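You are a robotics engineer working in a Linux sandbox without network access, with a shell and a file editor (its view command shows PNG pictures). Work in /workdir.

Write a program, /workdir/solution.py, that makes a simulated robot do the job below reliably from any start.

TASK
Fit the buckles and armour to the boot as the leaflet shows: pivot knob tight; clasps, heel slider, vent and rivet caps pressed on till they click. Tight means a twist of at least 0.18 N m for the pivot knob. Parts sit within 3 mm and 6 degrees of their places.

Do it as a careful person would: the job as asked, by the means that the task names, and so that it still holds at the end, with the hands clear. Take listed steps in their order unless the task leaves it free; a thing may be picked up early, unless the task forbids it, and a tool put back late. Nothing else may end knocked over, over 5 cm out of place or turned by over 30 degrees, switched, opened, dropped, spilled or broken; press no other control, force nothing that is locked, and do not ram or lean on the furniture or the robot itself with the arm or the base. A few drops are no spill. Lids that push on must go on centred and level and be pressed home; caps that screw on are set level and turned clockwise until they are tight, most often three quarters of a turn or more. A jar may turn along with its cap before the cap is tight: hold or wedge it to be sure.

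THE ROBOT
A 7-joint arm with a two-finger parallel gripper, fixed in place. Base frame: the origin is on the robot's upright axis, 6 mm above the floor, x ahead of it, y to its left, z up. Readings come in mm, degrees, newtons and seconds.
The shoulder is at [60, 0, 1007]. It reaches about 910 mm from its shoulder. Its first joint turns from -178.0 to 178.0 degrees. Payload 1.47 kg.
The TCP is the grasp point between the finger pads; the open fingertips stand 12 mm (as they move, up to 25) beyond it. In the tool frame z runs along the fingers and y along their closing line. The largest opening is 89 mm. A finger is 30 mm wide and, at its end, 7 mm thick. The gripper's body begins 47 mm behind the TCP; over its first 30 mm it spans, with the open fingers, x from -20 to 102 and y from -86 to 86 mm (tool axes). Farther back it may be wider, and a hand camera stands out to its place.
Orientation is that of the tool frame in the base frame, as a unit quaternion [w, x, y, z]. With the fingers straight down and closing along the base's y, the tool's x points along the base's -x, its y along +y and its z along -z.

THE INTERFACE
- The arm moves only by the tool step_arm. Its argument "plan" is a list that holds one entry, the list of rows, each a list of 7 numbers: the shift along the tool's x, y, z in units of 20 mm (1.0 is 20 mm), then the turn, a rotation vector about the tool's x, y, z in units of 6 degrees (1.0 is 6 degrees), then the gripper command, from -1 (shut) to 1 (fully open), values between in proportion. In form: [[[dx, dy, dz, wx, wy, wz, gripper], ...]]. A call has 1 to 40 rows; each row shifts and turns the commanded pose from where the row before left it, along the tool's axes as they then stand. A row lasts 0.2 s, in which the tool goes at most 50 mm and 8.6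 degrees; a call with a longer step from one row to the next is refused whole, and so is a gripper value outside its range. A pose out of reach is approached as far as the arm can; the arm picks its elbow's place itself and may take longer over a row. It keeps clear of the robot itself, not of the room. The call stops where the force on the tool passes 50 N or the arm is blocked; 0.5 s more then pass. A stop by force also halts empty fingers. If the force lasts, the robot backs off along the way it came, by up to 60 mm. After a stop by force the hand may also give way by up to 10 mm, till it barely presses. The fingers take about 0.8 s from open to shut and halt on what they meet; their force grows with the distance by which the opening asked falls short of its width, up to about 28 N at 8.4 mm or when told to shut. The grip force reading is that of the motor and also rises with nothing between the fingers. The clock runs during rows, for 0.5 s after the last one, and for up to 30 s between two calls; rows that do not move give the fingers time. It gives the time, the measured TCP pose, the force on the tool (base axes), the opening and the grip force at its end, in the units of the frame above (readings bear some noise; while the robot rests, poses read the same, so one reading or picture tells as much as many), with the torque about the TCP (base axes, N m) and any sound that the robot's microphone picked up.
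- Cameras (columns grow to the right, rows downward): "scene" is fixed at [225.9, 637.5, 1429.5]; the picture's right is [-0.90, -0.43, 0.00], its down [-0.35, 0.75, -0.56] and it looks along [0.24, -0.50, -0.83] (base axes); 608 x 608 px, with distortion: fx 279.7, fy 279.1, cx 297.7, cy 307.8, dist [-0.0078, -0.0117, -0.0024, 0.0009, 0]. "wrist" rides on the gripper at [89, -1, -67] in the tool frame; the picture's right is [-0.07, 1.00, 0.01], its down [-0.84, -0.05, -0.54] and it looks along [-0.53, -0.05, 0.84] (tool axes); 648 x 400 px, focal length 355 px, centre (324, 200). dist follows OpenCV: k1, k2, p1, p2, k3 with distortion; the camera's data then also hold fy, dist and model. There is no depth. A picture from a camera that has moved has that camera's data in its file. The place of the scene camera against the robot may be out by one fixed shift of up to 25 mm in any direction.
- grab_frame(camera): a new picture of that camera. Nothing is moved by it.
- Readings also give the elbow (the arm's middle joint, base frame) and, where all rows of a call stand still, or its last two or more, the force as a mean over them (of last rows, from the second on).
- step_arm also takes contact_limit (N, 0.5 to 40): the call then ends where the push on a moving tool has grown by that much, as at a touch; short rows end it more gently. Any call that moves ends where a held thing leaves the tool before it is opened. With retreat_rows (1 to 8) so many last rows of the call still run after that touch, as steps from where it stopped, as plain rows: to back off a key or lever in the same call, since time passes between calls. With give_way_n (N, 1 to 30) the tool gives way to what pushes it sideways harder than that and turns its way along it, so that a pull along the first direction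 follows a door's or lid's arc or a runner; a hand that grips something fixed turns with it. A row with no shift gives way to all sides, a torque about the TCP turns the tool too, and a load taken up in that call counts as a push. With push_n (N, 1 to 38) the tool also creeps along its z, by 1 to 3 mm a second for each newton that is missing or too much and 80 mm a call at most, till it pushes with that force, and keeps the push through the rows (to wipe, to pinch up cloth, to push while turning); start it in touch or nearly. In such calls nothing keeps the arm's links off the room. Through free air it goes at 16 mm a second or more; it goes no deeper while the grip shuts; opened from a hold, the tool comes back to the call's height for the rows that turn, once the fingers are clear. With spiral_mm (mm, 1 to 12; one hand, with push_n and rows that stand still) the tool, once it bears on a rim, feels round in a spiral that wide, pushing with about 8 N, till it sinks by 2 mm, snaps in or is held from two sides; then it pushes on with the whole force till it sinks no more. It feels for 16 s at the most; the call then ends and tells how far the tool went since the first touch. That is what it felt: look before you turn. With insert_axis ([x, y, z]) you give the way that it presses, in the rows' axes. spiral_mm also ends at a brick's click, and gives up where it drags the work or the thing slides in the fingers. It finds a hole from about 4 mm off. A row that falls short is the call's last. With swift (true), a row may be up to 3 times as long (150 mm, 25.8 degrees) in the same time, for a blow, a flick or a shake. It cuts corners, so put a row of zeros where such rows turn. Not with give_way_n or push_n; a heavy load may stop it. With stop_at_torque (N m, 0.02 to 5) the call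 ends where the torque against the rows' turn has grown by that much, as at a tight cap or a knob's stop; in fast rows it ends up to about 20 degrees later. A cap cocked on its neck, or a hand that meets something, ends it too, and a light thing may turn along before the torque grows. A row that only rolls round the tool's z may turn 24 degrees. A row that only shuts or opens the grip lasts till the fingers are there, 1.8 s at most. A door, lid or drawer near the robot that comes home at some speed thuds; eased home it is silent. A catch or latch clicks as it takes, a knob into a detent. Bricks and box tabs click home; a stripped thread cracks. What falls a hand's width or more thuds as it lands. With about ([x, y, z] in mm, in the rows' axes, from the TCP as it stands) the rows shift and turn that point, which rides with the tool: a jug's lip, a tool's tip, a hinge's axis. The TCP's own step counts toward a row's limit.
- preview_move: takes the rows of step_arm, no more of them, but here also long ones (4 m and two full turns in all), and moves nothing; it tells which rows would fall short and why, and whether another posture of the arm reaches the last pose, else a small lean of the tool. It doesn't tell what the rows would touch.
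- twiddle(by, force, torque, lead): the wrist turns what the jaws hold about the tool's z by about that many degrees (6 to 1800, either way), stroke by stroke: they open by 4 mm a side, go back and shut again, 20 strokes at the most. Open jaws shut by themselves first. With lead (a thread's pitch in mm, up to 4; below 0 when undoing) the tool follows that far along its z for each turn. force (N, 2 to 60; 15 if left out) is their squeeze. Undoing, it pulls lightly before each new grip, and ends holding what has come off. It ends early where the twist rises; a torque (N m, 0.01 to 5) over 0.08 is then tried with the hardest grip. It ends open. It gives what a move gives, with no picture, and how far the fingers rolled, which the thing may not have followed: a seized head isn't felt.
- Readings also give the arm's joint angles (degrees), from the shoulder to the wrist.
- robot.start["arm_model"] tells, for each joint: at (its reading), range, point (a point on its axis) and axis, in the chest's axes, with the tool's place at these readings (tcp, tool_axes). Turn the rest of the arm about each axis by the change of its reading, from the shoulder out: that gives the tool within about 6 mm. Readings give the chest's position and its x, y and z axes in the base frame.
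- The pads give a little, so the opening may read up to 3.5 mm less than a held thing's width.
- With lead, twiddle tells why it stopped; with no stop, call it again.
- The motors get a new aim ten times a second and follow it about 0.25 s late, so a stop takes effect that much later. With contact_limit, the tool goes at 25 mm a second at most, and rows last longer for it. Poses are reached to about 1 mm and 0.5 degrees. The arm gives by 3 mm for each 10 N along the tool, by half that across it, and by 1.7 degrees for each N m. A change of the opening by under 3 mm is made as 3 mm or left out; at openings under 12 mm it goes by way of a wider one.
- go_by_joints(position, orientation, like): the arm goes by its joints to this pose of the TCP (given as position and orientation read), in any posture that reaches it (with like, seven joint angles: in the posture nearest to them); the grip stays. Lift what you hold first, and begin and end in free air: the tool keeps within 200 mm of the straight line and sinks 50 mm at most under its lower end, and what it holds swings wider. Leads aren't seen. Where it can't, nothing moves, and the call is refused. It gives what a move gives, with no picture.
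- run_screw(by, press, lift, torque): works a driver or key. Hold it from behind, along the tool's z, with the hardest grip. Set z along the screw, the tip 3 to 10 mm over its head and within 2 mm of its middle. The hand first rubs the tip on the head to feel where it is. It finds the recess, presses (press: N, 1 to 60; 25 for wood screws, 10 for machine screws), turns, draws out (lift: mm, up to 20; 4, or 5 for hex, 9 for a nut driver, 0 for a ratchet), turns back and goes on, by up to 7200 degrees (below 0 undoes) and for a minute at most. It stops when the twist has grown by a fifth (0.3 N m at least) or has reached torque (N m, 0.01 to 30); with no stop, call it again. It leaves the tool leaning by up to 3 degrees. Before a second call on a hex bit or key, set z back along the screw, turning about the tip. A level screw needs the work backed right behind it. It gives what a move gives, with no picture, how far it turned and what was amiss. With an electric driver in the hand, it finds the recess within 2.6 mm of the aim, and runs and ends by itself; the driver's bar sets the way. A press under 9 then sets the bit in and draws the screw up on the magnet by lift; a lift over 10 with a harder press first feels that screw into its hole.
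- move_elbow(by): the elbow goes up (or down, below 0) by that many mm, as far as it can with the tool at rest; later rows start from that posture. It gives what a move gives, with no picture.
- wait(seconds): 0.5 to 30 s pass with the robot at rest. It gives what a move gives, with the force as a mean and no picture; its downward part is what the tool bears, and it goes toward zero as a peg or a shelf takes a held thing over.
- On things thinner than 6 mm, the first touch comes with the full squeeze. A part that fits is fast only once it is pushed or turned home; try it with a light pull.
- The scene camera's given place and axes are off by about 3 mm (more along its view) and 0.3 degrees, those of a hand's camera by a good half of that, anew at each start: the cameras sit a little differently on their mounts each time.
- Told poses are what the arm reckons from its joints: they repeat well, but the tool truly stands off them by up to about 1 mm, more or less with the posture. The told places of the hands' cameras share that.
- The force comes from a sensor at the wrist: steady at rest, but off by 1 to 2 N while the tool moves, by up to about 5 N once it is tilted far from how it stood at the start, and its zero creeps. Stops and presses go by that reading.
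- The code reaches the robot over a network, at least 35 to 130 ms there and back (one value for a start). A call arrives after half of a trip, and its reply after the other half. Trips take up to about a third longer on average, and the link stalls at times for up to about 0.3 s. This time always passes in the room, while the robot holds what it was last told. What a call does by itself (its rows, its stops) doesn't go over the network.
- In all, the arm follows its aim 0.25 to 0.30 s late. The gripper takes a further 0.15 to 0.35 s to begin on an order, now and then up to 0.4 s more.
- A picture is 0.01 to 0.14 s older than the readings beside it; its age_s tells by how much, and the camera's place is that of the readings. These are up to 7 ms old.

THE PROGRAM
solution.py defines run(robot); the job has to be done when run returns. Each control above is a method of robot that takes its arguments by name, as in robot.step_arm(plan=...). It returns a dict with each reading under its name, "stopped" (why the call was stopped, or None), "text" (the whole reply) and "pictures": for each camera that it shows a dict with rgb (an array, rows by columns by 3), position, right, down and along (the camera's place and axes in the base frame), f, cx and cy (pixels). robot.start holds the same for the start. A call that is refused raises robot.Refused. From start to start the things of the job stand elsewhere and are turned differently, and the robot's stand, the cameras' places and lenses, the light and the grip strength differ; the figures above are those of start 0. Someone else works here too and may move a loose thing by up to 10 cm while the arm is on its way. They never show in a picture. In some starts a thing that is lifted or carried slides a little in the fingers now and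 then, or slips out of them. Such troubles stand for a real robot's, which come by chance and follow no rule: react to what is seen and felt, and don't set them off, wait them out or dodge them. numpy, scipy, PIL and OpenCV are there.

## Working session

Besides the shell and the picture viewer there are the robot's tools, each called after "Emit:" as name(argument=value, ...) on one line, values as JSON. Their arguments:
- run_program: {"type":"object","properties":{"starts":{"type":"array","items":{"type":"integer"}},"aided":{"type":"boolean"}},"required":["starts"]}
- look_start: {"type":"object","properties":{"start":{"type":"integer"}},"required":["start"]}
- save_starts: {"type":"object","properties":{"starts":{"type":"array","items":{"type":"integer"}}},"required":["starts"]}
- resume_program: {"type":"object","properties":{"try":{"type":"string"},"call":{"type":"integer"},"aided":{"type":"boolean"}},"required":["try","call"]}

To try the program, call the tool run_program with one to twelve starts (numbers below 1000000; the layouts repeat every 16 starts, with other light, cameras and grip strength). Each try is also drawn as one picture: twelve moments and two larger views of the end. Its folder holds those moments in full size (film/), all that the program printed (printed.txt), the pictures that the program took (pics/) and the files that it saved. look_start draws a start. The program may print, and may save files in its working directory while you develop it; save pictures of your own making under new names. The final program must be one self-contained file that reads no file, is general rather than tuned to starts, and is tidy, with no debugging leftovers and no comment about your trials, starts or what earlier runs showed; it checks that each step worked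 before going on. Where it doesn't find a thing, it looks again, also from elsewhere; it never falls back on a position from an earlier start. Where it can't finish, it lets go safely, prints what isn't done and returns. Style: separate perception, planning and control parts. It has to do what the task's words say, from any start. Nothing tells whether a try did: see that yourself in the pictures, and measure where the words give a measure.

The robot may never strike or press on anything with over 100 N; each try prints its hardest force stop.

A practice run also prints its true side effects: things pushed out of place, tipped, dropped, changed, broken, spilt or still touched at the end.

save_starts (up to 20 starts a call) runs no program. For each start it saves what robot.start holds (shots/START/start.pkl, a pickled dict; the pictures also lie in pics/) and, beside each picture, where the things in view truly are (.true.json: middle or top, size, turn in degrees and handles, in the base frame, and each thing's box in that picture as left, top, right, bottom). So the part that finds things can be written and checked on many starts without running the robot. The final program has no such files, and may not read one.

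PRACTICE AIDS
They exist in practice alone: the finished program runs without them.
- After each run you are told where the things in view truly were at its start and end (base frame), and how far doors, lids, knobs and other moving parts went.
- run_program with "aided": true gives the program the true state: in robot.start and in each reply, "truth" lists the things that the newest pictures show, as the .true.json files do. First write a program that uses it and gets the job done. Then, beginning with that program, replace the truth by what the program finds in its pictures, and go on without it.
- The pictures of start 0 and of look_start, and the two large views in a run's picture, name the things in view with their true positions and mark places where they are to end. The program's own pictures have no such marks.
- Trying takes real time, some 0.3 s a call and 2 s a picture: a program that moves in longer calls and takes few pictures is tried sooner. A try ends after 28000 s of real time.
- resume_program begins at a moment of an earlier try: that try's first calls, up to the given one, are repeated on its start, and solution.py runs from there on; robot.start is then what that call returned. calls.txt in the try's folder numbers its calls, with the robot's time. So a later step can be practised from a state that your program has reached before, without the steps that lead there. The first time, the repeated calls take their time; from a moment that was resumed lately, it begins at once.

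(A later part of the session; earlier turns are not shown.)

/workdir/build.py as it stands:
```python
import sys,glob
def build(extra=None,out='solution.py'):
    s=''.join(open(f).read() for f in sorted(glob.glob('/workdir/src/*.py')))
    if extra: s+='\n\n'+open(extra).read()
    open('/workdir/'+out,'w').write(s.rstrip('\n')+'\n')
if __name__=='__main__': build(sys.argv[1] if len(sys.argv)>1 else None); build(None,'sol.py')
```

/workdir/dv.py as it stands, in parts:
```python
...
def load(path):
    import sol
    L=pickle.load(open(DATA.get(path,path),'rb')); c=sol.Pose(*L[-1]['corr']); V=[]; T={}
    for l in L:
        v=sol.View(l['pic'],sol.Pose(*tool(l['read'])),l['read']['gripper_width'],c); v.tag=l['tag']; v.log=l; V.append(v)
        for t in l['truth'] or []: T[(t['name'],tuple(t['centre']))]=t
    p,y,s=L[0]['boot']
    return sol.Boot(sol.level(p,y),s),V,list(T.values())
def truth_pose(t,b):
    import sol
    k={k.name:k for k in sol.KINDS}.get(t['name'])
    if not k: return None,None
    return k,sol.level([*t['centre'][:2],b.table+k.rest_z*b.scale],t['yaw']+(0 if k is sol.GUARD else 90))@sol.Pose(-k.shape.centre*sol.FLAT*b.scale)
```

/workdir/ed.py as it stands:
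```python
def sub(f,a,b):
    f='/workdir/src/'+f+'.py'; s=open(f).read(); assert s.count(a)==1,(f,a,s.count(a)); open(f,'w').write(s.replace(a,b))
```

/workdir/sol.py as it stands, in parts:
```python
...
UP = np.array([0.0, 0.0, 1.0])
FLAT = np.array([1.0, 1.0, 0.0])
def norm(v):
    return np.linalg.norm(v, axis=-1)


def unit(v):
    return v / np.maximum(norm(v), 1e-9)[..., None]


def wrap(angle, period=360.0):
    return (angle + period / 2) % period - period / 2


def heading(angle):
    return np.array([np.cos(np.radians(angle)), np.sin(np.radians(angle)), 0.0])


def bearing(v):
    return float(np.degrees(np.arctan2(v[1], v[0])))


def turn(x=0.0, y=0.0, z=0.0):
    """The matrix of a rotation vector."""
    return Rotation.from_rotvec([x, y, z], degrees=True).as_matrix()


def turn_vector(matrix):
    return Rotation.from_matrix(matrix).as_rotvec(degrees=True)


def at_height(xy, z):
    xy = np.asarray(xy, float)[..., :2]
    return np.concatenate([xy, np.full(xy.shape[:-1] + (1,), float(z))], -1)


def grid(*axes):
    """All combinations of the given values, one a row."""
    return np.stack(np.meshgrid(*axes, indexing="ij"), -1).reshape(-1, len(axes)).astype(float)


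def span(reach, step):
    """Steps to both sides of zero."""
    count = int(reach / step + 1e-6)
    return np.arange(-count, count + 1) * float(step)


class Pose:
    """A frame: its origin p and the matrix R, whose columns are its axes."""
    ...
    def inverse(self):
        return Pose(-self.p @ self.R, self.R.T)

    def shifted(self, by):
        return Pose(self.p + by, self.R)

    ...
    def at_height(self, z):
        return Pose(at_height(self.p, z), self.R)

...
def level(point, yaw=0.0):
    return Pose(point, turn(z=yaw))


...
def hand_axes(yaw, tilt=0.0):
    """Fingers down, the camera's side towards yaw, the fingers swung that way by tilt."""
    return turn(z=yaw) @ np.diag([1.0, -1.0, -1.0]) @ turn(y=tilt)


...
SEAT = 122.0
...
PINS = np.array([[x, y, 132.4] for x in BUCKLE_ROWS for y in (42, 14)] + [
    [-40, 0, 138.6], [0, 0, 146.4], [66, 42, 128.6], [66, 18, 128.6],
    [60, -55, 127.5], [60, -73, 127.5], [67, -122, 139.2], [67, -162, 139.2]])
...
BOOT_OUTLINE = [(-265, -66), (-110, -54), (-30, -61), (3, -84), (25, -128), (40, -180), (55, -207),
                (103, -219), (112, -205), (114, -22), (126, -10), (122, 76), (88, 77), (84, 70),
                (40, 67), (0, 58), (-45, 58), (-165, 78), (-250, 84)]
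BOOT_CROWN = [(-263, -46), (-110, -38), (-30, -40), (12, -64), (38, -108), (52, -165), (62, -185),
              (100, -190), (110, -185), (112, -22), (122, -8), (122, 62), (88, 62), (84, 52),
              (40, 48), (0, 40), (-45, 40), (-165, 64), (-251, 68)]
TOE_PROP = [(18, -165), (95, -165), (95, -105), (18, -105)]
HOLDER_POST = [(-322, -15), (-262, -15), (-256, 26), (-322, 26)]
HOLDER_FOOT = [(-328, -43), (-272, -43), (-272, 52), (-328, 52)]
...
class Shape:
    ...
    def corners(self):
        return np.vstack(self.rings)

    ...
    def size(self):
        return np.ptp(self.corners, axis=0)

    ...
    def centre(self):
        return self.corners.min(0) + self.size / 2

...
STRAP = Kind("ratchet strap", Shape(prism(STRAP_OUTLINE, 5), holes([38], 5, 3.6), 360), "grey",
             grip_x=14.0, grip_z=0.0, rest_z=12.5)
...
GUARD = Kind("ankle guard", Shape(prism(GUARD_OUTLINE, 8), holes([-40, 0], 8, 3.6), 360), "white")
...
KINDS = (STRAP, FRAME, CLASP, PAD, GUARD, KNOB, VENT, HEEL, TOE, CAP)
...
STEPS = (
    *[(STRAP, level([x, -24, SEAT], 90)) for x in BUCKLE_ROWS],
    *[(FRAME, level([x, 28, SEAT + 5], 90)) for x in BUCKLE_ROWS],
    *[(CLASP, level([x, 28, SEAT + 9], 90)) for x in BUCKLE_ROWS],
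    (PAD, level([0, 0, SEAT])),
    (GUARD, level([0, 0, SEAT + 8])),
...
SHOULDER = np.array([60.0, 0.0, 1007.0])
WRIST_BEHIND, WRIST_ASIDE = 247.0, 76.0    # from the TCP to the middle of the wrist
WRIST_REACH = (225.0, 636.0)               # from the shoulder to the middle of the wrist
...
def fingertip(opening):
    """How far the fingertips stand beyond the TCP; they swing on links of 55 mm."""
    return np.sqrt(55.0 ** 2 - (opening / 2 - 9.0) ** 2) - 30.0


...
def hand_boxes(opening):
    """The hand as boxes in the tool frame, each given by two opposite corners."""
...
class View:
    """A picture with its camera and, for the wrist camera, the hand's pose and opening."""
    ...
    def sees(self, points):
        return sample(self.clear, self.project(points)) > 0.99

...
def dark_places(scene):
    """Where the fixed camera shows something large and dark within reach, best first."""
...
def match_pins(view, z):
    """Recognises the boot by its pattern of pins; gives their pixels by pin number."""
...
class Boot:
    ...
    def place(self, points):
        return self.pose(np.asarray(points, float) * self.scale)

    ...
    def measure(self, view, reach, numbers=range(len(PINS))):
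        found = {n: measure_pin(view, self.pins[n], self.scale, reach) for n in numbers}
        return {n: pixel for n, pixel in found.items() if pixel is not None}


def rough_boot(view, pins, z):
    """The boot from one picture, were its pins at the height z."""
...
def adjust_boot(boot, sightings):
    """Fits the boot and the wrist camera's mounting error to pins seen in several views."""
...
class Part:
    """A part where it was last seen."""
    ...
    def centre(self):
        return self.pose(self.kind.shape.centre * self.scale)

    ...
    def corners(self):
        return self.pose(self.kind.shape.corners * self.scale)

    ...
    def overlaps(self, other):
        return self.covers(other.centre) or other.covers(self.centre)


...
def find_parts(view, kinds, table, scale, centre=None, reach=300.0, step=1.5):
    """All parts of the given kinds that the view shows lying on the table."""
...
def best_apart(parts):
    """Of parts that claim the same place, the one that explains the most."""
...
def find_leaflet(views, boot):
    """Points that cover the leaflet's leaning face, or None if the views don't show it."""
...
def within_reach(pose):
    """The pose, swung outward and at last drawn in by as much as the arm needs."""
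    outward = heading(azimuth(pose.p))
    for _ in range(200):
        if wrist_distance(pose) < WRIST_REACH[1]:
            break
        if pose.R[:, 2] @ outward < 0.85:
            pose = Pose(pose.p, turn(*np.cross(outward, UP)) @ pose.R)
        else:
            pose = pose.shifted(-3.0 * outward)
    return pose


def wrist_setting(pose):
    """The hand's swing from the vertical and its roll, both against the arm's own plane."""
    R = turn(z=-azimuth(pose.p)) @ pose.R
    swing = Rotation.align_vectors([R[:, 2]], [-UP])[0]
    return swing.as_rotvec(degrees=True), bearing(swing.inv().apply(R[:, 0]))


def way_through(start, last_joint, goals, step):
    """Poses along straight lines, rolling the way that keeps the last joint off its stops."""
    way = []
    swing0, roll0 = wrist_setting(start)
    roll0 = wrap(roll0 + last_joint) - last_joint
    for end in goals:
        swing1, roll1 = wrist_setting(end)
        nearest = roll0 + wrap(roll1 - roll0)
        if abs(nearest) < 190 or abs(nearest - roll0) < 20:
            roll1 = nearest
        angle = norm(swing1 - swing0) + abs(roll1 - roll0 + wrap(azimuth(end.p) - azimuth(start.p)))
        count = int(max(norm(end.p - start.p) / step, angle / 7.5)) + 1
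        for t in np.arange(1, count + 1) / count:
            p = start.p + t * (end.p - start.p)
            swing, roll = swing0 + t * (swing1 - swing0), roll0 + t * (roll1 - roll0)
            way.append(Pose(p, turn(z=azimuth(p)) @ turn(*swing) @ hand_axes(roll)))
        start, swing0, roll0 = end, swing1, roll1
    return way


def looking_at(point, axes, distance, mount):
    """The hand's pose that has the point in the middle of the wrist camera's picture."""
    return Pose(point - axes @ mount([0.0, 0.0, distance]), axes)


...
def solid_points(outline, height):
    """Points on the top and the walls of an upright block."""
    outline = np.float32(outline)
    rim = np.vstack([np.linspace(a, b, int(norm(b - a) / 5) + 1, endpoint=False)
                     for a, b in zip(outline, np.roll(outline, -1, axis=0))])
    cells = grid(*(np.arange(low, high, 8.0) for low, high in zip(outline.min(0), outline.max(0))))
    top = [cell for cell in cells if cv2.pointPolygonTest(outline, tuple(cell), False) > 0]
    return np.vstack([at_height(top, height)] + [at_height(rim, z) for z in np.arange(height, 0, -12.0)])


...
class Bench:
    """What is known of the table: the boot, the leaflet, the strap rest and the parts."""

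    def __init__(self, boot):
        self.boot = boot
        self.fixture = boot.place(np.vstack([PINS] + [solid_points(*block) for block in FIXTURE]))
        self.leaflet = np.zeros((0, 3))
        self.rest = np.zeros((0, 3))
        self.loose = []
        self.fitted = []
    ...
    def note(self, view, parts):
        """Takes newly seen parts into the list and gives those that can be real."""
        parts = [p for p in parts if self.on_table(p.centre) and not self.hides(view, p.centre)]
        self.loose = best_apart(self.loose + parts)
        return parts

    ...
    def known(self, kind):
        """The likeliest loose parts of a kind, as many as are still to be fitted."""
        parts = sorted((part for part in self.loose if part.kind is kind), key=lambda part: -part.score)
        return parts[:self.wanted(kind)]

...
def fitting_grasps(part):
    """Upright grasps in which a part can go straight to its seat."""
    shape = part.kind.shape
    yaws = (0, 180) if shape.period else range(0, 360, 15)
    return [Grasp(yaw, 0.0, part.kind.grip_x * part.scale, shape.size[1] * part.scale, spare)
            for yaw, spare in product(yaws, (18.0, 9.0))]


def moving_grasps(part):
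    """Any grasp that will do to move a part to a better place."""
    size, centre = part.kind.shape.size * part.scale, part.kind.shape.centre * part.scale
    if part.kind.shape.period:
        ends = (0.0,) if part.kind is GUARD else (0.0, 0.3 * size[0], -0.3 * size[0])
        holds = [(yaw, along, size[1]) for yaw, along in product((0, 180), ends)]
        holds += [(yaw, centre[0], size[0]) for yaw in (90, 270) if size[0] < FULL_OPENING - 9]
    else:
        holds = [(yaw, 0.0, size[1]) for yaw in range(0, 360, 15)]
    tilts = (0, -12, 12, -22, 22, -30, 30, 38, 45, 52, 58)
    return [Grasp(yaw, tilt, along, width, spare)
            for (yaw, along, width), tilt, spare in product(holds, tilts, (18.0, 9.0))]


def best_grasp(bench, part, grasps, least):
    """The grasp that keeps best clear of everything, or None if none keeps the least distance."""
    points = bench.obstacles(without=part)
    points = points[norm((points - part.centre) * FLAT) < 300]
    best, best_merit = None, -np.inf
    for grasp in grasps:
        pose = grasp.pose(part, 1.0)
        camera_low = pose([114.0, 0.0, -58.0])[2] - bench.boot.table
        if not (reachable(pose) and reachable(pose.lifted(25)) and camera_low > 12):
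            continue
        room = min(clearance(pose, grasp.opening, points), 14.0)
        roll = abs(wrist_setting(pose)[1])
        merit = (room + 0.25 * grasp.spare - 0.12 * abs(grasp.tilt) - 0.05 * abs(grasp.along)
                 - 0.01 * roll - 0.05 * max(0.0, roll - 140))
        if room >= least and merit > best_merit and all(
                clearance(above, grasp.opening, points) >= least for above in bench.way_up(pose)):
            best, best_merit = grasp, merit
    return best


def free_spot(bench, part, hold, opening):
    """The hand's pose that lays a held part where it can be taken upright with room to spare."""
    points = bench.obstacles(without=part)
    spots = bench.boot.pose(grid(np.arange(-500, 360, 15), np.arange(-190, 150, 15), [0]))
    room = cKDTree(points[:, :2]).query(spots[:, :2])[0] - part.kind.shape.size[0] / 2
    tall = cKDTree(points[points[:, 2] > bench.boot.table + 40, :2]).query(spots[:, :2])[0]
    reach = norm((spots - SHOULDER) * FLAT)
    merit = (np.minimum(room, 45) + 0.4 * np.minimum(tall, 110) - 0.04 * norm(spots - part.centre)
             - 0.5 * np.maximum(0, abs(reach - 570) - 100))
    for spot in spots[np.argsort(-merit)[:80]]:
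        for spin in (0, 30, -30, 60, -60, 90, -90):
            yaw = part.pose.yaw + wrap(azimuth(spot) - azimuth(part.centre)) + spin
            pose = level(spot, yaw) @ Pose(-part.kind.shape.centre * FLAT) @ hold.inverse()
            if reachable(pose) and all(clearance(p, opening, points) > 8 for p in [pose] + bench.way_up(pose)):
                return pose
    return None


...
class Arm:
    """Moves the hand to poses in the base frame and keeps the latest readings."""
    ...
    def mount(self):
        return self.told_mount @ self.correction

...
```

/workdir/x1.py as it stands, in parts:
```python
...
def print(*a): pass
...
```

```bash
cd /workdir && cat runs/008_start0/printed.txt
```

```text
[0.3, 0, 0] 1 {} [-0.3  0.   0. ] [0. 0. 0.]
[0.3, 0, 0] 1 {} [ 0.2  0.7 -1.1] [0. 0. 0.]
[-0.3, 0, 0] 1 {} [ 0.5  0.6 -1. ] [0. 0. 0.]
[0, 0.3, 0] 1 {} [-0.2  0.3 -1.1] [0. 0. 0.]
[0, -0.3, 0] 1 {} [-0.3  0.  -1.1] [0. 0. 0.]
[0, 0, 0.3] 1 {} [-0.3  0.  -0.8] [0. 0. 0.]
[0, 0, -0.3] 1 {} [-0.3  0.  -1.1] [0. 0. 0.]
[1, 0, 0] 1 {} [ 0.    0.91 -0.8 ] [0. 0. 0.]
[1, 0, 0] 1 {} [ 0.4   0.21 -1.  ] [0. 0. 0.]
[-1, 0, 0] 1 {} [ 0.    0.71 -0.7 ] [0. 0. 0.]
[0, 1, 0] 1 {} [ 0.5   0.61 -1.  ] [0. 0. 0.]
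[0, -1, 0] 1 {} [ 0.    0.81 -1.  ] [0. 0. 0.]
[0, 0, 1] 1 {} [ 0.1   0.71 -0.9 ] [0. 0. 0.]
[0, 0, -1] 1 {} [ 0.    1.01 -0.9 ] [0. 0. 0.]
[3, 0, 0] 1 {} [ 0.    0.52 -0.8 ] [0. 0. 0.]
[3, 0, 0] 1 {} [-0.2   0.43 -0.8 ] [0. 0. 0.]
[-3, 0, 0] 1 {} [ 0.    0.22 -0.9 ] [0. 0. 0.]
[0, 3, 0] 1 {} [-0.09  0.42 -0.5 ] [0. 0. 0.]
[0, -3, 0] 1 {} [ 0.1   0.42 -0.6 ] [0. 0. 0.]
[0, 0, 3] 1 {} [-0.1   0.42 -0.8 ] [0. 0. 0.]
[0, 0, -3] 1 {} [0.2  0.52 0.2 ] [0. 0. 0.]
[10, 0, 0] 1 {} [ 0.1   0.56 -0.7 ] [-0.   -0.11 -0.  ]
[10, 0, 0] 1 {} [-0.3  1.  -0.8] [-0.   -0.11 -0.  ]
[-10, 0, 0] 1 {} [ 0.    0.06 -0.8 ] [0. 0. 0.]
[0, 10, 0] 1 {} [-0.26  0.96 -0.7 ] [ 0.11 -0.   -0.11]
[0, -10, 0] 1 {} [-0.3  -0.24 -0.5 ] [0. 0. 0.]
[0, 0, 10] 1 {} [ 0.2   0.46 -0.3 ] [0. 0. 0.]
[0, 0, -10] 1 {} [ 0.    0.46 -0.3 ] [0. 0. 0.]
[0, 0, 0, 0.2, 0, 0] 1 {} [ 0.1   0.46 -0.4 ] [-0.2  0.  -0. ]
[0, 0, 0, -0.2, 0, 0] 1 {} [ 0.1   0.36 -0.4 ] [-0. -0.  0.]
[0, 0, 0, 0, 0, 0.2] 1 {} [ 0.1   0.36 -0.4 ] [-0.   0.  -0.2]
[0, 0, 0, 0, 0, -0.2] 1 {} [ 0.1   0.46 -0.4 ] [-0. -0.  0.]
[0, 0, 0, 1, 0, 0] 1 {} [-0.2   0.16 -0.5 ] [-0.08  0.11 -0.  ]
[0, 0, 0, -1, 0, 0] 1 {} [-0.2   0.46 -0.3 ] [-0.23  0.12  0.  ]
[0, 0, 0, 0, 0, 1] 1 {} [ 0.1   0.76 -0.9 ] [-0.11  0.12 -0.31]
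[0, 0, 0, 0, 0, -1] 1 {} [-0.1   0.46 -0.1 ] [-0.23  0.12 -0.34]
[0, 0, 1] 10 {} [ 0.2   0.76 -0.9 ] [-0.11  0.11 -0.34]
[0, 0, 1] 10 {} [-0.4   0.46 -0.3 ] [-0.11  0.11 -0.34]
[0, 0, -1] 10 {} [-0.6   0.76 -0.2 ] [-0.11  0.11 -0.34]
[0, 0, -1] 10 {} [-0.2   0.46 -0.4 ] [-0.23  0.12 -0.34]
[0, 0, 1] 10 {'contact_limit': 3} [-0.1   0.46 -0.6 ] [-0.11  0.11 -0.34]
[0, 0, 1] 10 {'contact_limit': 3} [ 0.2   0.56 -0.5 ] [-0.11  0.11 -0.34]
[0, 0, -1] 10 {'contact_limit': 3} [ 0.    0.86 -0.5 ] [-0.11  0.11 -0.34]
[0, 0, -1] 10 {'contact_limit': 3} [-0.1   0.56 -0.1 ] [-0.11  0.11 -0.34]
[0, 0, 0] 1 {} [-0.2   0.46 -0.4 ] [-0.11  0.11 -0.34]
[0, 0, 0] 3 {} [-0.2   0.46 -0.3 ] [-0.11  0.11 -0.34]
```

```bash
cd /workdir
cat > src/d_plan.py <<'E'
# ======================================================================================
# Planning
# ======================================================================================


def azimuth(point):
    return bearing(point - SHOULDER)


def radius(point):
    return float(norm((point - SHOULDER) * FLAT))


def wrist_ring_distance(local):
    """From points in the tool frame to the ring on which the middle of the wrist lies."""
    return np.hypot(norm(local[..., :2]) - WRIST_ASIDE, local[..., 2] + WRIST_BEHIND)


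def stretch(pose):
    return float(wrist_ring_distance(pose.inverse()(SHOULDER)))


def reachable(pose):
    return WRIST_REACH[0] < stretch(pose) < WRIST_REACH[1]


def within_reach(pose):
    """The pose, swung outward and at last drawn in by as much as the arm needs."""
    outward = heading(azimuth(pose.p))
    for _ in range(200):
        if stretch(pose) < WRIST_REACH[1]:
            break
        if pose.R[:, 2] @ outward < 0.85:
            pose = Pose(pose.p, turn(*np.cross(outward, UP)) @ pose.R)
        else:
            pose = pose.shifted(-3.0 * outward)
    return pose


def wrist_setting(pose):
    """The hand's swing from the vertical and its roll, both against the arm's own plane."""
    R = turn(z=-azimuth(pose.p)) @ pose.R
    axis = np.cross(-UP, R[:, 2])
    swing = unit(axis) * np.degrees(np.arctan2(norm(axis), -R[2, 2]))
    return swing, bearing(R[:, 0] @ turn(*swing))


def strain(pose):
    """How awkward a pose is for the arm: a far roll, or a swing that straightens the wrist."""
    swing, roll = wrist_setting(pose)
    straight = np.clip((radius(pose.p) - 250) / 12, 0, 60)
    return 0.01 * abs(roll) + 0.08 * max(0.0, abs(roll) - 140) + 0.1 * max(0.0, -swing[1] - straight)


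def way_through(start, last_joint, goals, step):
    """Poses along straight lines, rolling the way that keeps the last joint off its stops."""
    way = []
    swing0, roll0 = wrist_setting(start)
    roll0 = wrap(roll0 + last_joint) - last_joint
    for end in goals:
        swing1, roll1 = wrist_setting(end)
        nearest = roll0 + wrap(roll1 - roll0)
        if abs(nearest) < 190 or abs(nearest - roll0) < 20:
            roll1 = nearest
        angle = norm(swing1 - swing0) + abs(roll1 - roll0 + wrap(azimuth(end.p) - azimuth(start.p)))
        count = int(max(norm(end.p - start.p) / step, angle / 7.5)) + 1
        for t in np.arange(1, count + 1) / count:
            p = start.p + t * (end.p - start.p)
            swing, roll = swing0 + t * (swing1 - swing0), roll0 + t * (roll1 - roll0)
            way.append(Pose(p, turn(z=azimuth(p)) @ turn(*swing) @ hand_axes(roll)))
        start, swing0, roll0 = end, swing1, roll1
    return way


def looking_at(point, axes, distance, mount):
    """The hand's pose that has the point in the middle of the wrist camera's picture."""
    return Pose(point - axes @ mount([0.0, 0.0, distance]), axes)


def solid_points(outline, height):
    """Points on the top and the walls of an upright block."""
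    outline = np.float32(outline)
    rim = np.vstack([np.linspace(a, b, int(norm(b - a) / 5) + 1, endpoint=False)
                     for a, b in zip(outline, np.roll(outline, -1, axis=0))])
    cells = grid(*(np.arange(low, high, 8.0) for low, high in zip(outline.min(0), outline.max(0))))
    top = [cell for cell in cells if cv2.pointPolygonTest(outline, tuple(cell), False) > 0]
    return np.vstack([at_height(top, height[1])] + [at_height(rim, z) for z in np.arange(*height[::-1], -10.0)])


def clearance(pose, opening, points):
    """The distance from the hand and the wrist to the nearest of the points, up to 30 mm."""
    local = pose.inverse()(points)
    wrist = np.min(wrist_ring_distance(local) - WRIST_RADIUS, initial=30.0)
    local = local[(abs(local - [24, 0, -110]) < [120, 116, 170]).all(1)]
    boxes = hand_boxes(opening)
    outside = abs(local[:, None] - boxes.mean(1)) - abs(boxes[:, 1] - boxes[:, 0]) / 2
    return float(np.min(norm(np.maximum(outside, 0)) + np.minimum(outside.max(-1), 0), initial=wrist))


class Bench:
    """What is known of the table: the boot, the leaflet, the strap rest and the parts."""

    def __init__(self, boot):
        self.boot = boot
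        self.fixture = boot.place(np.vstack([PINS] + [solid_points(*block) for block in FIXTURE]))
        self.leaflet = np.zeros((0, 3))
        self.rest = np.zeros((0, 3))
        self.loose = []
        self.fitted = []
        self.travel_height = boot.table + 152.0 * boot.scale + 50.0

    def obstacles(self, without=None):
        parts = [part.points for part in self.loose + self.fitted if not (without and part.overlaps(without))]
        rest = [] if without and without.kind is STRAP else [self.rest]
        return np.vstack([self.fixture, self.leaflet, *rest, *parts])

    def hides(self, eye, point):
        """Whether the boot, its holder or the leaflet stands between the eye and a point."""
        ray = (eye - point) / (eye - point)[2]
        for outline, (_, top) in FIXTURE:
            rise = self.boot.table + (top - 12) * self.boot.scale - point[2]
            x, y, _ = self.boot.local(point + rise * ray)
            if rise > 0 and cv2.pointPolygonTest(np.float32(outline), (x, y), True) > 3:
                return True
        crossing = point + (self.leaflet[:, 2:] - point[2]) * ray
        return bool((norm(crossing - self.leaflet) < 10).any())

    def on_table(self, point):
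        x, y, _ = self.boot.pose.inverse()(point)
        return -700 < x < 560 and -300 < y < 330

    def note(self, view, parts):
        """Takes newly seen parts into the list and gives those that can be real."""
        parts = [p for p in parts if self.on_table(p.centre) and not self.hides(view.camera.p, p.centre)]
        self.loose = best_apart(self.loose + parts)
        return parts

    def note_rest(self):
        """The strap rest lies under the straps, across them."""
        cells = grid(span(38, 7.5), span(30, 7.5), [0]) * self.boot.scale
        self.rest = np.vstack([self.rest] + [strap.pose(cells) for strap in self.known(STRAP)])

    def forget(self, part):
        self.loose = [other for other in self.loose if not other.overlaps(part)]

    def update(self, part):
        self.forget(part)
        self.loose.append(part)

    def wanted(self, kind):
        return sum(k is kind for k, _ in STEPS) - sum(part.kind is kind for part in self.fitted)

    def known(self, kind):
        """The likeliest loose parts of a kind, as many as are still to be fitted."""
        parts = sorted((part for part in self.loose if part.kind is kind), key=lambda part: -part.score)
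        return parts[:self.wanted(kind)]

    def missing(self, kinds):
        return [kind for kind in kinds if sum(p.score > 0.45 for p in self.known(kind)) < self.wanted(kind)]

    def seat(self, place):
        return self.boot.pose @ Pose(place.p * self.boot.scale, place.R)

    def way_up(self, pose):
        """Poses from the given one back along the fingers, then up to the travel height."""
        if pose.p[2] > self.travel_height - 10.0:
            return [pose]
        way = [pose @ Pose([0.0, 0.0, -back]) for back in (20.0, 45.0)]
        heights = np.arange(self.travel_height, way[-1].p[2], -30.0)[::-1]
        return [within_reach(p) for p in way + [way[-1].at_height(z) for z in heights]]


def viewpoint(bench, points, height, mount):
    """An easy pose at the given height that shows the points as nearly from above as can be."""
    middle = points.mean(0)
    options = []
    for yaw, tilt, aside in product(span(150, 50), range(0, 70, 8), span(0.3, 0.3)):
        axes = hand_axes(azimuth(middle) + yaw, tilt)
        ray, eye = unit(axes @ mount.R @ [aside, -0.18, 1.0]), axes @ mount.p
        pose = Pose(middle - eye - ray * (middle[2] - eye[2] - height) / ray[2], axes)
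        if reachable(pose):
            slant = np.degrees(np.arccos(-ray[2]))
            options.append((0.004 * slant ** 2 + 2 * strain(pose) + abs(aside), pose))
    best, least = None, np.inf
    for cost, pose in sorted(options, key=lambda option: option[0]):
        if cost < least and clearance(pose, FULL_OPENING, bench.leaflet) > 25:
            cost += 30 * np.mean([bench.hides(pose(mount.p), point) for point in points])
            if cost < least:
                best, least = pose, cost
    return best


@dataclass(frozen=True)
class Grasp:
    """A way to take a part: the hand's turn against it, its tilt and its sideways lean."""

    yaw: float
    along: float
    width: float
    spare: float
    tilt: float = 0.0
    lean: float = 0.0
    doubt: float = 0.0

    @property
    def opening(self):
        return min(self.width + self.spare, FULL_OPENING)

    def pose(self, part, tips):
        """The hand's pose with the fingers' lowest corner that far over the part's underside."""
        yaw = part.pose.yaw + self.yaw
        axes = turn(*(self.lean * heading(yaw))) @ hand_axes(yaw, self.tilt)
        corner = -np.sign(self.tilt) * FINGER_HALF_WIDTH
        back = corner * max(0.0, 1 - abs(self.tilt) / 45) ** 2 * heading(yaw)
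        dip = (self.opening / 2 + FINGER_THICKNESS) * abs(np.sin(np.radians(self.lean)))
        spot = part.pose([self.along, 0.0, 0.0]) + back + (tips + dip) * UP
        return Pose(spot - axes @ [corner, 0.0, fingertip(self.width)], axes)


def fitting_grasps(part):
    """Upright grasps in which a part can go straight to its seat."""
    shape = part.kind.shape
    yaws = (0, 180) if shape.period else range(0, 360, 15)
    return [Grasp(yaw, part.kind.grip_x * part.scale, shape.size[1] * part.scale, spare)
            for yaw, spare in product(yaws, (18.0, 9.0))]


def moving_grasps(part):
    """Any grasp that will do to move a part to a better place."""
    shape = part.kind.shape
    (length, width, height), middle = shape.size * part.scale, shape.centre[0] * part.scale
    if shape.period:
        ends = (0.0,) if part.kind is GUARD else (0.0, 0.3 * length, -0.3 * length)
        holds = [(yaw + skew, along, (width + 20 * abs(heading(skew)[1])) / heading(skew)[0], abs(skew))
                 for yaw, skew, along in product((0, 180), span(30, 15), ends)]
        holds += [(yaw + skew, middle, abs(heading(skew)[:2]) @ [length, width], 5 + abs(skew))
                  for yaw, skew in product((90, 270), span(15, 15))]
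    else:
        holds = [(yaw, 0.0, width, 0) for yaw in range(0, 360, 15)]
    grasps = []
    for (yaw, along, across, skew), tilt, spare in product(holds, GRASP_TILTS, (16.0, 8.0)):
        lean = np.degrees(np.arcsin(max(0.8 * height - 4.5, 0) / (across + spare / 2 + FINGER_THICKNESS)))
        doubt = 0.2 * skew + 0.1 * abs(tilt) + 0.1 * abs(along - middle)
        if across < FULL_OPENING - 8:
            grasps += [Grasp(yaw, along, across, spare, tilt, side * lean, doubt + 5 * abs(side))
                       for side in ((-1, 0, 1) if lean > 3 else (0,))]
    return grasps


def best_grasp(bench, part, grasps, least):
    """The grasp that keeps best clear of everything, or None if none keeps the least distance."""
    points = bench.obstacles(without=part)
    points = points[norm((points - part.centre) * FLAT) < 400]
    best, best_merit = None, -np.inf
    for grasp in sorted(grasps, key=lambda g: g.doubt):
        pose = grasp.pose(part, 1.0)
        ease = 0.25 * grasp.spare - grasp.doubt - strain(pose)
        if ease + ENOUGH_ROOM < best_merit or not reachable(pose):
            continue
        room = min(clearance(pose, grasp.opening, points), ENOUGH_ROOM)
        if room >= least and ease + room > best_merit and all(
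                clearance(above, grasp.opening, points) >= least for above in bench.way_up(pose)):
            best, best_merit = grasp, ease + room
    return best


def free_spot(bench, part, hold, opening):
    """The hand's pose that lays a held part where it can be taken upright with room to spare."""
    points = bench.obstacles(without=part)
    spots = bench.boot.pose(grid(np.arange(-500, 360, 15), np.arange(-190, 150, 15), [0]))
    room = cKDTree(points[:, :2]).query(spots[:, :2])[0] - part.kind.shape.size[0] / 2
    tall = cKDTree(points[points[:, 2] > bench.boot.table + 40, :2]).query(spots[:, :2])[0]
    reach = norm((spots - SHOULDER) * FLAT)
    merit = (np.minimum(room, 35) + np.minimum(tall, 105) - 0.05 * norm(spots - part.centre)
             - 0.5 * np.maximum(0, abs(reach - 530) - 140))
    for spot in spots[np.argsort(-merit)[:120]]:
        for spin in (0, 30, -30, 60, -60, 90, -90):
            yaw = part.pose.yaw + wrap(azimuth(spot) - azimuth(part.centre)) + spin
            pose = level(spot, yaw) @ Pose(-part.kind.shape.centre * FLAT) @ hold.inverse()
            if reachable(pose) and all(clearance(p, opening, points) > 8 for p in [pose] + bench.way_up(pose)):
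                return pose
    return None


def turned_seat(bench, kind, seat, hold, opening):
    """Of the turns in which a held part fits its seat, the one that suits the hand best."""
    period = kind.shape.period or 15
    points = bench.obstacles()
    points = points[(points[:, 2] > seat.p[2] + 2) & (norm((points - seat.p) * FLAT) > 5)]

    def merit(option):
        hand = option @ hold.inverse()
        return min(clearance(hand, opening, points), ENOUGH_ROOM) - 3 * strain(hand)

    return max((seat @ level([0, 0, 0], yaw) for yaw in np.arange(0, 360, period)), key=merit)


E
python3 - <<'E'
from ed import sub
sub('d_plan','''# ======================================================================================


def azimuth''','''# ======================================================================================

GRASP_TILTS = (0, -12, 12, -22, 22, -30, 30, 38, 45, 52, 58)
ENOUGH_ROOM = 14.0


def azimuth''')
sub('d_plan','''def solid_points(outline, height):
    """Points on the top and the walls of an upright block."""''','''def solid_points(outline, bottom, top):
    """Points on the top and the walls of an upright block."""''')
sub('d_plan','''    top = [cell for cell in cells if cv2.pointPolygonTest(outline, tuple(cell), False) > 0]
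    return np.vstack([at_height(top, height[1])] + [at_height(rim, z) for z in np.arange(*height[::-1], -10.0)])''','''    lid = [cell for cell in cells if cv2.pointPolygonTest(outline, tuple(cell), False) > 0]
    return np.vstack([at_height(lid, top)] + [at_height(rim, z) for z in np.arange(top, bottom, -10.0)])''')
sub('d_plan','for outline, (_, top) in FIXTURE','for outline, _, top in FIXTURE')
sub('b_shapes','''FIXTURE = ((BOOT_OUTLINE, 88.0), (np.mean([BOOT_OUTLINE, BOOT_CROWN], axis=0), 106.0), (BOOT_CROWN, 119.0),
           (HOLDER_POST, 86.0), (HOLDER_FOOT, 12.0), (TOE_PROP, 14.0))''','''BOOT_FLANK = np.mean([BOOT_OUTLINE, BOOT_CROWN], axis=0)
FIXTURE = ((BOOT_CROWN, 0, 20), (BOOT_FLANK, 20, 38), (BOOT_OUTLINE, 37, 88), (BOOT_FLANK, 88, 106),
           (BOOT_CROWN, 106, 119), (HOLDER_POST, 0, 86), (HOLDER_FOOT, 0, 12), (TOE_PROP, 0, 14))''')
sub('b_shapes','''FULL_OPENING = 88.8
FINGER_HALF_WIDTH = 15.0''','''WRIST_RADIUS = 60.0
FULL_OPENING = 88.8
FINGER_HALF_WIDTH, FINGER_THICKNESS = 15.0, 7.0''')
sub('c2_boot','''    @property
    def pins(self):''','''    def local(self, points):
        return self.pose.inverse()(points) / self.scale

    @property
    def pins(self):''')
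sub('c3_parts','boot.pose.inverse()(points) / boot.scale','boot.local(points)')
E
python3 build.py; cat > t8.py <<'E'
from t6 import *
import time
for i in sorted(DATA):
    b,V,T=load(i); B=Bench(b); T=[t for t in T if truth_pose(t,b)[0]]
    B.loose=[Part(*truth_pose(t,b),b.scale) for t in T]; out=[]; B.note_rest()
    for k,_ in STEPS:
        P=[p for p in B.loose if p.kind is k]
        if not P: continue
        G=[best_grasp(B,p,fitting_grasps(p),4) for p in P]; j=np.argmax([g is not None for g in G]); p=P[j]
        if not G[j]:
            t=time.time(); g=best_grasp(B,p,moving_grasps(p),2)
            f=g and free_spot(B,p,g.pose(p,1).inverse()@p.pose,g.opening)
            out.append('%s r%d '%(p.kind.name.replace(' slider','').split()[-1],radius(p.centre))+('NONE' if not g else 'y%d t%d l%d a%d c%d d%s'%(g.yaw,g.tilt,g.lean,g.along,clearance(g.pose(p,1),g.opening,B.obstacles(p)),f and int(norm(f.p-p.centre)))))
        B.loose.remove(p)
    print(i,' | '.join(out))
E
time python3 t8.py
```

```text
1 clasp r758 y90 t12 l0 a0 c30 d90 | pad r412 y285 t-22 l0 a0 c14 d162 | knob r646 y255 t-22 l0 a0 c13 d87 | vent r445 y90 t45 l0 a0 c13 d77 | heel r530 y180 t30 l0 a0 c13 d56
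2 clasp r471 y0 t30 l0 a0 c14 d71 | clasp r492 y0 t38 l0 a-14 c14 d106 | heel r735 y0 t12 l0 a0 c30 d85
3 frame r590 y90 t0 l0 a0 c18 d61 | clasp r470 y0 t30 l0 a0 c22 d52 | clasp r497 y0 t38 l0 a-14 c13 d112 | pad r524 y300 t-12 l0 a0 c15 d50 | vent r799 y0 t38 l0 a0 c30 d138 | heel r673 y255 t-30 l0 a0 c19 d78
4 frame r725 y30 t58 l0 a0 c16 d125 | clasp r457 y-15 t45 l0 a-14 c11 d97 | pad r526 y330 t-22 l0 a0 c15 d51 | knob r438 y0 t30 l0 a0 c15 d66 | vent r769 y270 t22 l0 a0 c30 d112 | toe r679 y270 t0 l0 a0 c30 d43 | cap r712 y270 t12 l0 a0 c30 d64
5 frame r737 y0 t12 l0 a0 c30 d80 | frame r520 y180 t-12 l0 a0 c16 d63 | clasp r500 y0 t38 l0 a0 c16 d87 | clasp r471 y0 t30 l0 a0 c13 d67 | clasp r498 y0 t45 l0 a-15 c13 d110 | guard r546 y-30 t-30 l0 a0 c14 d106 | heel r643 y0 t38 l0 a0 c15 d52 | cap r848 y315 t45 l0 a0 c30 d189
6 frame r642 y90 t0 l0 a0 c14 d61 | clasp r467 y0 t30 l0 a0 c15 d56 | clasp r443 y-30 t58 l0 a-15 c7 d118 | vent r771 y15 t45 l0 a-11 c14 d181 | heel r545 y0 t52 l0 a0 c16 d64
7 clasp r526 y0 t38 l0 a0 c14 d81 | clasp r464 y285 t52 l0 a0 c13 d83 | knob r717 y315 t12 l0 a0 c30 d49 | toe r693 y270 t0 l0 a0 c6 d87 | cap r632 y105 t52 l0 a0 c8 d88
8 clasp r430 y0 t45 l0 a0 c13 d110 | clasp r422 y15 t45 l0 a-16 c14 d250 | pad r434 y255 t-22 l0 a0 c14 d72 | heel r617 y270 t-30 l0 a0 c15 d70
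9 frame r610 y90 t0 l0 a0 c20 d42 | clasp r422 y0 t22 l0 a-14 c14 d83 | pad r509 y270 t-22 l0 a0 c15 d60 | vent r717 y15 t58 l0 a0 c16 d156 | heel r775 y0 t22 l0 a0 c13 d194 | cap r744 y300 t12 l0 a0 c30 d77 | cap r759 y315 t12 l0 a0 c30 d92
10 frame r721 y0 t12 l0 a0 c30 d156 | clasp r788 y270 t22 l0 a0 c30 d142 | clasp r479 y0 t30 l0 a0 c12 d80 | pad r505 y45 t45 l0 a0 c11 d178 | vent r470 y0 t30 l0 a-11 c18 d77 | heel r813 y30 t52 l0 a13 c5 d209 | toe r458 y180 t30 l0 a0 c19 d52
11 frame r573 y90 t-12 l0 a0 c20 d62 | clasp r463 y180 t-22 l0 a-16 c16 d89 | clasp r395 y90 t-30 l0 a0 c13 d55 | pad r493 y255 t-12 l0 a0 c15 d33 | vent r590 NONE | heel r695 y285 t-30 l5 a0 c5 d116
12 frame r480 y180 t30 l0 a17 c12 d151 | frame r655 y90 t0 l0 a0 c13 d213 | clasp r680 y0 t52 l0 a-15 c15 d221 | cap r717 y330 t12 l0 a0 c30 d67
13 frame r772 y90 t22 l0 a0 c30 d108 | frame r722 y0 t12 l0 a0 c30 d57 | frame r679 y90 t0 l0 a0 c13 d107 | clasp r479 y180 t-22 l0 a0 c2 d85 | clasp r471 y0 t30 l0 a0 c19 d58 | vent r734 y0 t12 l0 a11 c14 d71
14 clasp r510 y15 t38 l0 a-14 c12 d109 | clasp r448 y180 t-12 l0 a0 c21 d40 | pad r496 y255 t-22 l0 a0 c18 d142 | guard r570 y180 t38 l0 a0 c15 d249 | vent r797 y0 t38 l0 a0 c21 d165 | heel r737 y0 t22 l0 a0 c24 d100
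real	1m1.308s
user	1m1.015s
sys	0m0.435s
```

```bash
cd /workdir && cat > src/e1_arm.py <<'E'
# ======================================================================================
# Control: the arm
# ======================================================================================


class Trouble(Exception):
    """Something that spoils the present attempt."""


class Arm:
    """Moves the hand to poses in the base frame and keeps the latest readings."""

    def __init__(self, robot):
        self.robot = robot
        self.grip = 1.0
        self.correction = Pose()
        self.clicks = 0
        self.read(robot.start)
        self.told_mount = self.pose.inverse() @ self.look().told

    @property
    def mount(self):
        return self.told_mount @ self.correction

    def read(self, reply, aim=None):
        """Takes in the readings, and keeps track of the commanded pose round which they scatter."""
        w, x, y, z = reply["orientation"]
        self.pose = Pose(reply["position"], Rotation.from_quat([x, y, z, w]).as_matrix())
        self.opening = float(reply["gripper_width"])
        self.force = np.array(reply["force"], float)
        self.joints = np.array(reply["joint angles"], float)
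        self.clicks += "click" in reply["text"]
        self.reply = reply
        self.arrived = (aim is not None and not reply["stopped"]
                        and norm(aim.p - self.pose.p) < 3 and aim.angle_to(self.pose) < 2)
        self.aim = aim.towards(self.pose, 0.25) if self.arrived else self.pose
        return reply

    def look(self):
        picture = self.robot.grab_frame(camera="wrist")["pictures"]["wrist"]
        return View(picture, self.pose, self.opening, self.correction)

    def steps(self, way):
        """Rows for step_arm, each with the pose at which it ends."""
        here = self.aim
        for goal in way:
            start = here
            count = int(max(norm(goal.p - here.p) / 48.0, here.angle_to(goal) / 8.3)) + 1
            for k in range(count):
                there = start.towards(goal, (k + 1) / count)
                move, here = here.inverse() @ there, there
                yield [*(move.p / 20.0).tolist(), *(turn_vector(move.R) / 6.0).tolist(), self.grip], there

    def follow(self, way, **options):
        """Goes through the poses; tells why it stopped early, or None."""
        rows, aims = zip(*self.steps(way))
        for first in range(0, len(rows), 40):
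            reply = self.robot.step_arm(plan=[list(rows[first:first + 40])], **options)
            self.read(reply, aims[:first + 40][-1])
            if not self.arrived:
                return reply["stopped"] or "the arm fell short"
        return None

    def go(self, *goals, step=40.0, **options):
        """A move through free air."""
        stop = self.follow(way_through(self.aim, self.joints[6], goals, step), **options)
        if stop:
            raise Trouble(stop)

    def feel(self, goal, force, step=1.0):
        """Creeps to the goal; tells whether it touched something on the way."""
        count = int(norm(goal.p - self.aim.p) / step) + 1
        way = [self.aim.towards(goal, (k + 1) / count) for k in range(count)]
        return self.follow(way, contact_limit=force) is not None

    def set_opening(self, opening):
        self.grip = float(np.clip(2 * opening / FULL_OPENING - 1, -1, 1))
        self.follow([self.aim])

    def rest(self):
        """The force on the hand at rest."""
        self.read(self.robot.wait(seconds=0.5), self.aim)
        return self.force

    def push(self, force, rows, **options):
        self.read(self.robot.step_arm(plan=[[[0.0] * 6 + [self.grip]] * rows], push_n=force, **options))

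    def go_elbow_up(self, goal):
        """Goes by the joints into the posture that has the elbow over the arm's line."""
        x, y, z, w = Rotation.from_matrix(goal.R).as_quat().tolist()
        like = [azimuth(goal.p), 0.0, 0.0, 110.0, 0.0, 60.0, -wrist_setting(goal)[1]]
        self.read(self.robot.go_by_joints(position=goal.p.tolist(), orientation=[w, x, y, z], like=like))


E
cat > src/e2_look.py <<'E'
# ======================================================================================
# Control: looking around
# ======================================================================================

# Places in the boot's frame, with the hand's turn and tilt, from which the pins are measured.
PIN_VIEWS = (((-165, 20), 0, 26), ((-165, 20), 0, 0), ((-130, 20), -80, 0), ((10, 0), -80, 0),
             ((60, -110), -80, 0), ((50, -120), 0, 0), ((30, -30), 0, 26), ((20, 0), 0, 0),
             ((20, -20), 80, 0), ((-130, 20), 80, 0))
# Places round the boot that are looked at in search of parts.
SEARCH_PLACES = ((-430, 20), (-430, -150), (-170, -130), (220, -160), (230, 0), (210, 130))
NOOKS = ((125, -30), (125, -150), (380, -100), (380, 100), (125, 70), (10, -110), (-90, -60),
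         (-220, -65), (-100, -220), (-300, -60), (-560, -130), (-560, 50), (-320, 70), (0, 110), (-160, 100))


def ready_pose(direction):
    return Pose(SHOULDER + 420 * heading(direction) + 30 * UP, hand_axes(direction, 10))


def sight_boot(arm, place):
    """Looks for the boot at a place and makes sure of it from a second point of view."""
    z = SHOULDER[2] - 130.0
    direction = azimuth(place)
    spot = at_height(place, z) - 30 * heading(direction)
    arm.go(within_reach(looking_at(spot, hand_axes(direction, 30), 320, arm.mount)))
    first = arm.look()
    pins = match_pins(first, z)
    if not pins:
        return None
    boot = rough_boot(first, pins, z)
    spot = boot.place([-40, -50, SEAT])
    arm.go(within_reach(looking_at(spot, hand_axes(azimuth(spot), 10), 300, arm.mount)))
    second = arm.look()
    again = match_pins(second, z)
    if len(pins) + len(again) < 16:
        return None
    boot, _, error = adjust_boot(boot, [(first, pins), (second, again)])
    return boot if error < 1.5 and 0.8 < boot.scale < 1.2 else None


def find_boot(arm):
    """Tries what the fixed camera suggests, then every direction."""
    ahead = azimuth(arm.pose.p)
    arm.go_elbow_up(ready_pose(ahead))
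    scene = View(arm.robot.grab_frame(camera="scene")["pictures"]["scene"])
    likely = [place for place in dark_places(scene) if abs(wrap(azimuth(place) - ahead)) < 80]
    sweep = [SHOULDER + 570 * heading(ahead + side) for side in sorted(span(100, 20), key=abs)]
    for place in likely + sweep:
        boot = abs(azimuth(place)) < 165 and sight_boot(arm, place)
        if boot:
            return boot
    raise Trouble("the boot was not found")


def measure_boot(arm, boot):
    """Measures the boot from close by, and with it the wrist camera's mounting."""
    sightings = []
    for spot, yaw, tilt in PIN_VIEWS:
        axes = hand_axes(boot.pose.yaw + 90 + yaw, tilt)
        arm.go(within_reach(looking_at(boot.place([*spot, SEAT + 11]), axes, 190, arm.mount)))
        view = arm.look()
        sightings.append((view, boot.measure(view, reach=4.0)))
        if len(sightings) > 1:
            boot, arm.correction, error = adjust_boot(boot, sightings)
    if error > 1.0 or sum(len(pins) for _, pins in sightings) < 25:
        raise Trouble("the boot could not be measured")
    return boot


class Lookout:
    """Keeps the bench up to date by looking at it."""

    def __init__(self, arm, bench):
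        self.arm, self.bench = arm, bench

    def measure_leaflet(self):
        """Takes overlapping pictures along the far side of the boot."""
        boot, views = self.bench.boot, []
        for x in (-170, -250, -330, -410, -90, -10, 70, 150):
            spot = boot.place([x, -20, 0])
            axes = hand_axes(azimuth(spot), 40)
            self.arm.go(within_reach(Pose(at_height(spot, self.bench.travel_height + 90), axes)))
            views.append(self.arm.look())
            leaflet = find_leaflet(views, boot) if len(views) > 2 else None
            if leaflet is not None:
                self.bench.leaflet = leaflet
                return

    def look_at(self, points, rise=0.0):
        pose = viewpoint(self.bench, points, self.bench.travel_height + rise, self.arm.mount)
        if pose is None:
            raise Trouble("there is no way to look at it")
        self.arm.go(pose)
        return self.arm.look()

    def scan(self, view, centre, reach):
        bench = self.bench
        kinds = [kind for kind in KINDS if bench.wanted(kind)]
        return bench.note(view, find_parts(view, kinds, bench.boot.table, bench.boot.scale, centre, reach))

    def search(self, places, kinds, rise=70.0):
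        """Looks at place after place till no part of these kinds is missing."""
        for place in places:
            if not self.bench.missing(kinds):
                return
            spot = self.bench.boot.place([*place, 5])
            self.scan(self.look_at(spot[None], rise), spot, 120 + 2 * rise)

    def survey(self):
        self.measure_leaflet()
        self.search(SEARCH_PLACES, KINDS)
        self.search(NOOKS, KINDS, rise=15.0)
        self.bench.note_rest()

    def confirm(self, part):
        """Looks at a part and its neighbours again; gives it as it lies now, or None."""
        bench = self.bench
        view = self.look_at(part.corners[::len(part.corners) // 8])
        for other in list(bench.loose):
            if other is part or (norm(other.centre - part.centre) < 70 and view.sees(other.corners).all()
                                 and not bench.hides(view.camera.p, other.centre)):
                bench.forget(other)
        found = [p for p in self.scan(view, part.centre, 150) if p.kind is part.kind]
        found = [p for p in found if norm(p.centre - part.centre) < 25]
        return max(found, key=lambda p: p.score, default=None)


E
cat > x_log.py <<'E'
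import pickle, sys, time
LOG=[]; TRUTH={}; G={}
np.set_printoptions(precision=2,suppress=True,linewidth=170)
_f=open('trace.txt','w')
def trace(*a): print(*a,file=_f,flush=True)
def _l(self):
    y=self.robot.grab_frame(camera="wrist")
    tag='/'.join(sys._getframe(k).f_code.co_name for k in (2,1))
    LOG.append(dict(tag=tag,call=G.get('n'),pic=y['pictures']['wrist'],truth=y.get('truth'),corr=(self.correction.p,self.correction.R),read={k:v for k,v in self.reply.items() if k not in('pictures','truth','text')}))
    TRUTH['now']=y.get('truth') or []
    return View(y['pictures']['wrist'], self.pose, self.opening, self.correction)
Arm.look=_l
_r=Arm.read
def _rd(self,reply,aim=None):
    self.reply=reply; return _r(self,reply,aim)
Arm.read=_rd
_mb=measure_boot
def measure_boot(arm,boot):
    b=_mb(arm,boot); LOG[0]['boot']=(b.pose.p,b.pose.yaw,b.scale); trace('boot',b.pose.p,round(b.pose.yaw,2),round(b.scale,4),arm.correction.p,turn_vector(arm.correction.R)); return b
class Spy:
    STD=('clock','position','orientation','force:','ft_torque','gripper_width','finger_force','joint angles','elbow','joints allow','chest','truth')
    def __init__(s,r): s.r=r; s.start=r.start; s.Refused=r.Refused; G['n']=0
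    def __getattr__(s,name):
        def f(**k):
            G['n']+=1; y=getattr(s.r,name)(**k)
            st=[sys._getframe(i).f_code.co_name for i in (3,2,1)]
            if name=='grab_frame': trace('#%d pic %d'%(G['n'],len(LOG))); return y
            o={a:b for a,b in k.items() if a not in('plan','position','orientation','like')}
            ex=' | '.join(l for l in y['text'].split('\n') if not l.startswith(s.STD))
            trace('#%d'%G['n'],'/'.join(st[:2]),len(k.get('plan',[[]])[0]),o or '',y.get('position'),'F',y.get('force'),'w',y.get('gripper_width'),y.get('finger_force'),np.round(y.get('joint angles',[0])).astype(int).tolist(),ex)
            return y
        return f
def logged(run):
    def f(robot):
        try: run(Spy(robot))
        finally: pickle.dump(LOG,open('log.pkl','wb'))
    return f
E
cat > x1.py <<'E'
exec(open('/dev/null').read()) if 0 else 0
@logged
def run(robot):
    a=Arm(robot); b=measure_boot(a,find_boot(a)); B=Bench(b); L=Lookout(a,B); L.survey()
    print(len(LOG),len(B.leaflet),[k.name for k in B.missing(KINDS)],len(B.loose))
    for p in [p for k in KINDS for p in B.known(k)]:
        q=L.confirm(p); trace(p.kind.name,round(p.score,2),b.local(p.centre),q and (round(q.score,2),q.centre-p.centre))
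E
sed -i 1d x1.py
cat > build.py <<'E'
import sys,glob
def build(extra=(),out='solution.py'):
    s=''.join(open(f).read() for f in sorted(glob.glob('/workdir/src/*.py')))
    for e in extra: s+='\n\n'+open(e).read()
    open('/workdir/'+out,'w').write(s.rstrip('\n')+'\n')
if __name__=='__main__': build(sys.argv[1:]); build((),'sol.py')
E
python3 - <<'E'
from ed import sub
sub('a_head','''    def angle_to(''','''    def towards(self, other, share):
        move = self.inverse() @ other
        return self @ Pose(share * move.p, turn(*(share * turn_vector(move.R))))

    def angle_to(''')
sub('e1_arm','''        self.reply = reply
''','')
E
python3 build.py x_log.py x1.py
```

```text
(no output)
```

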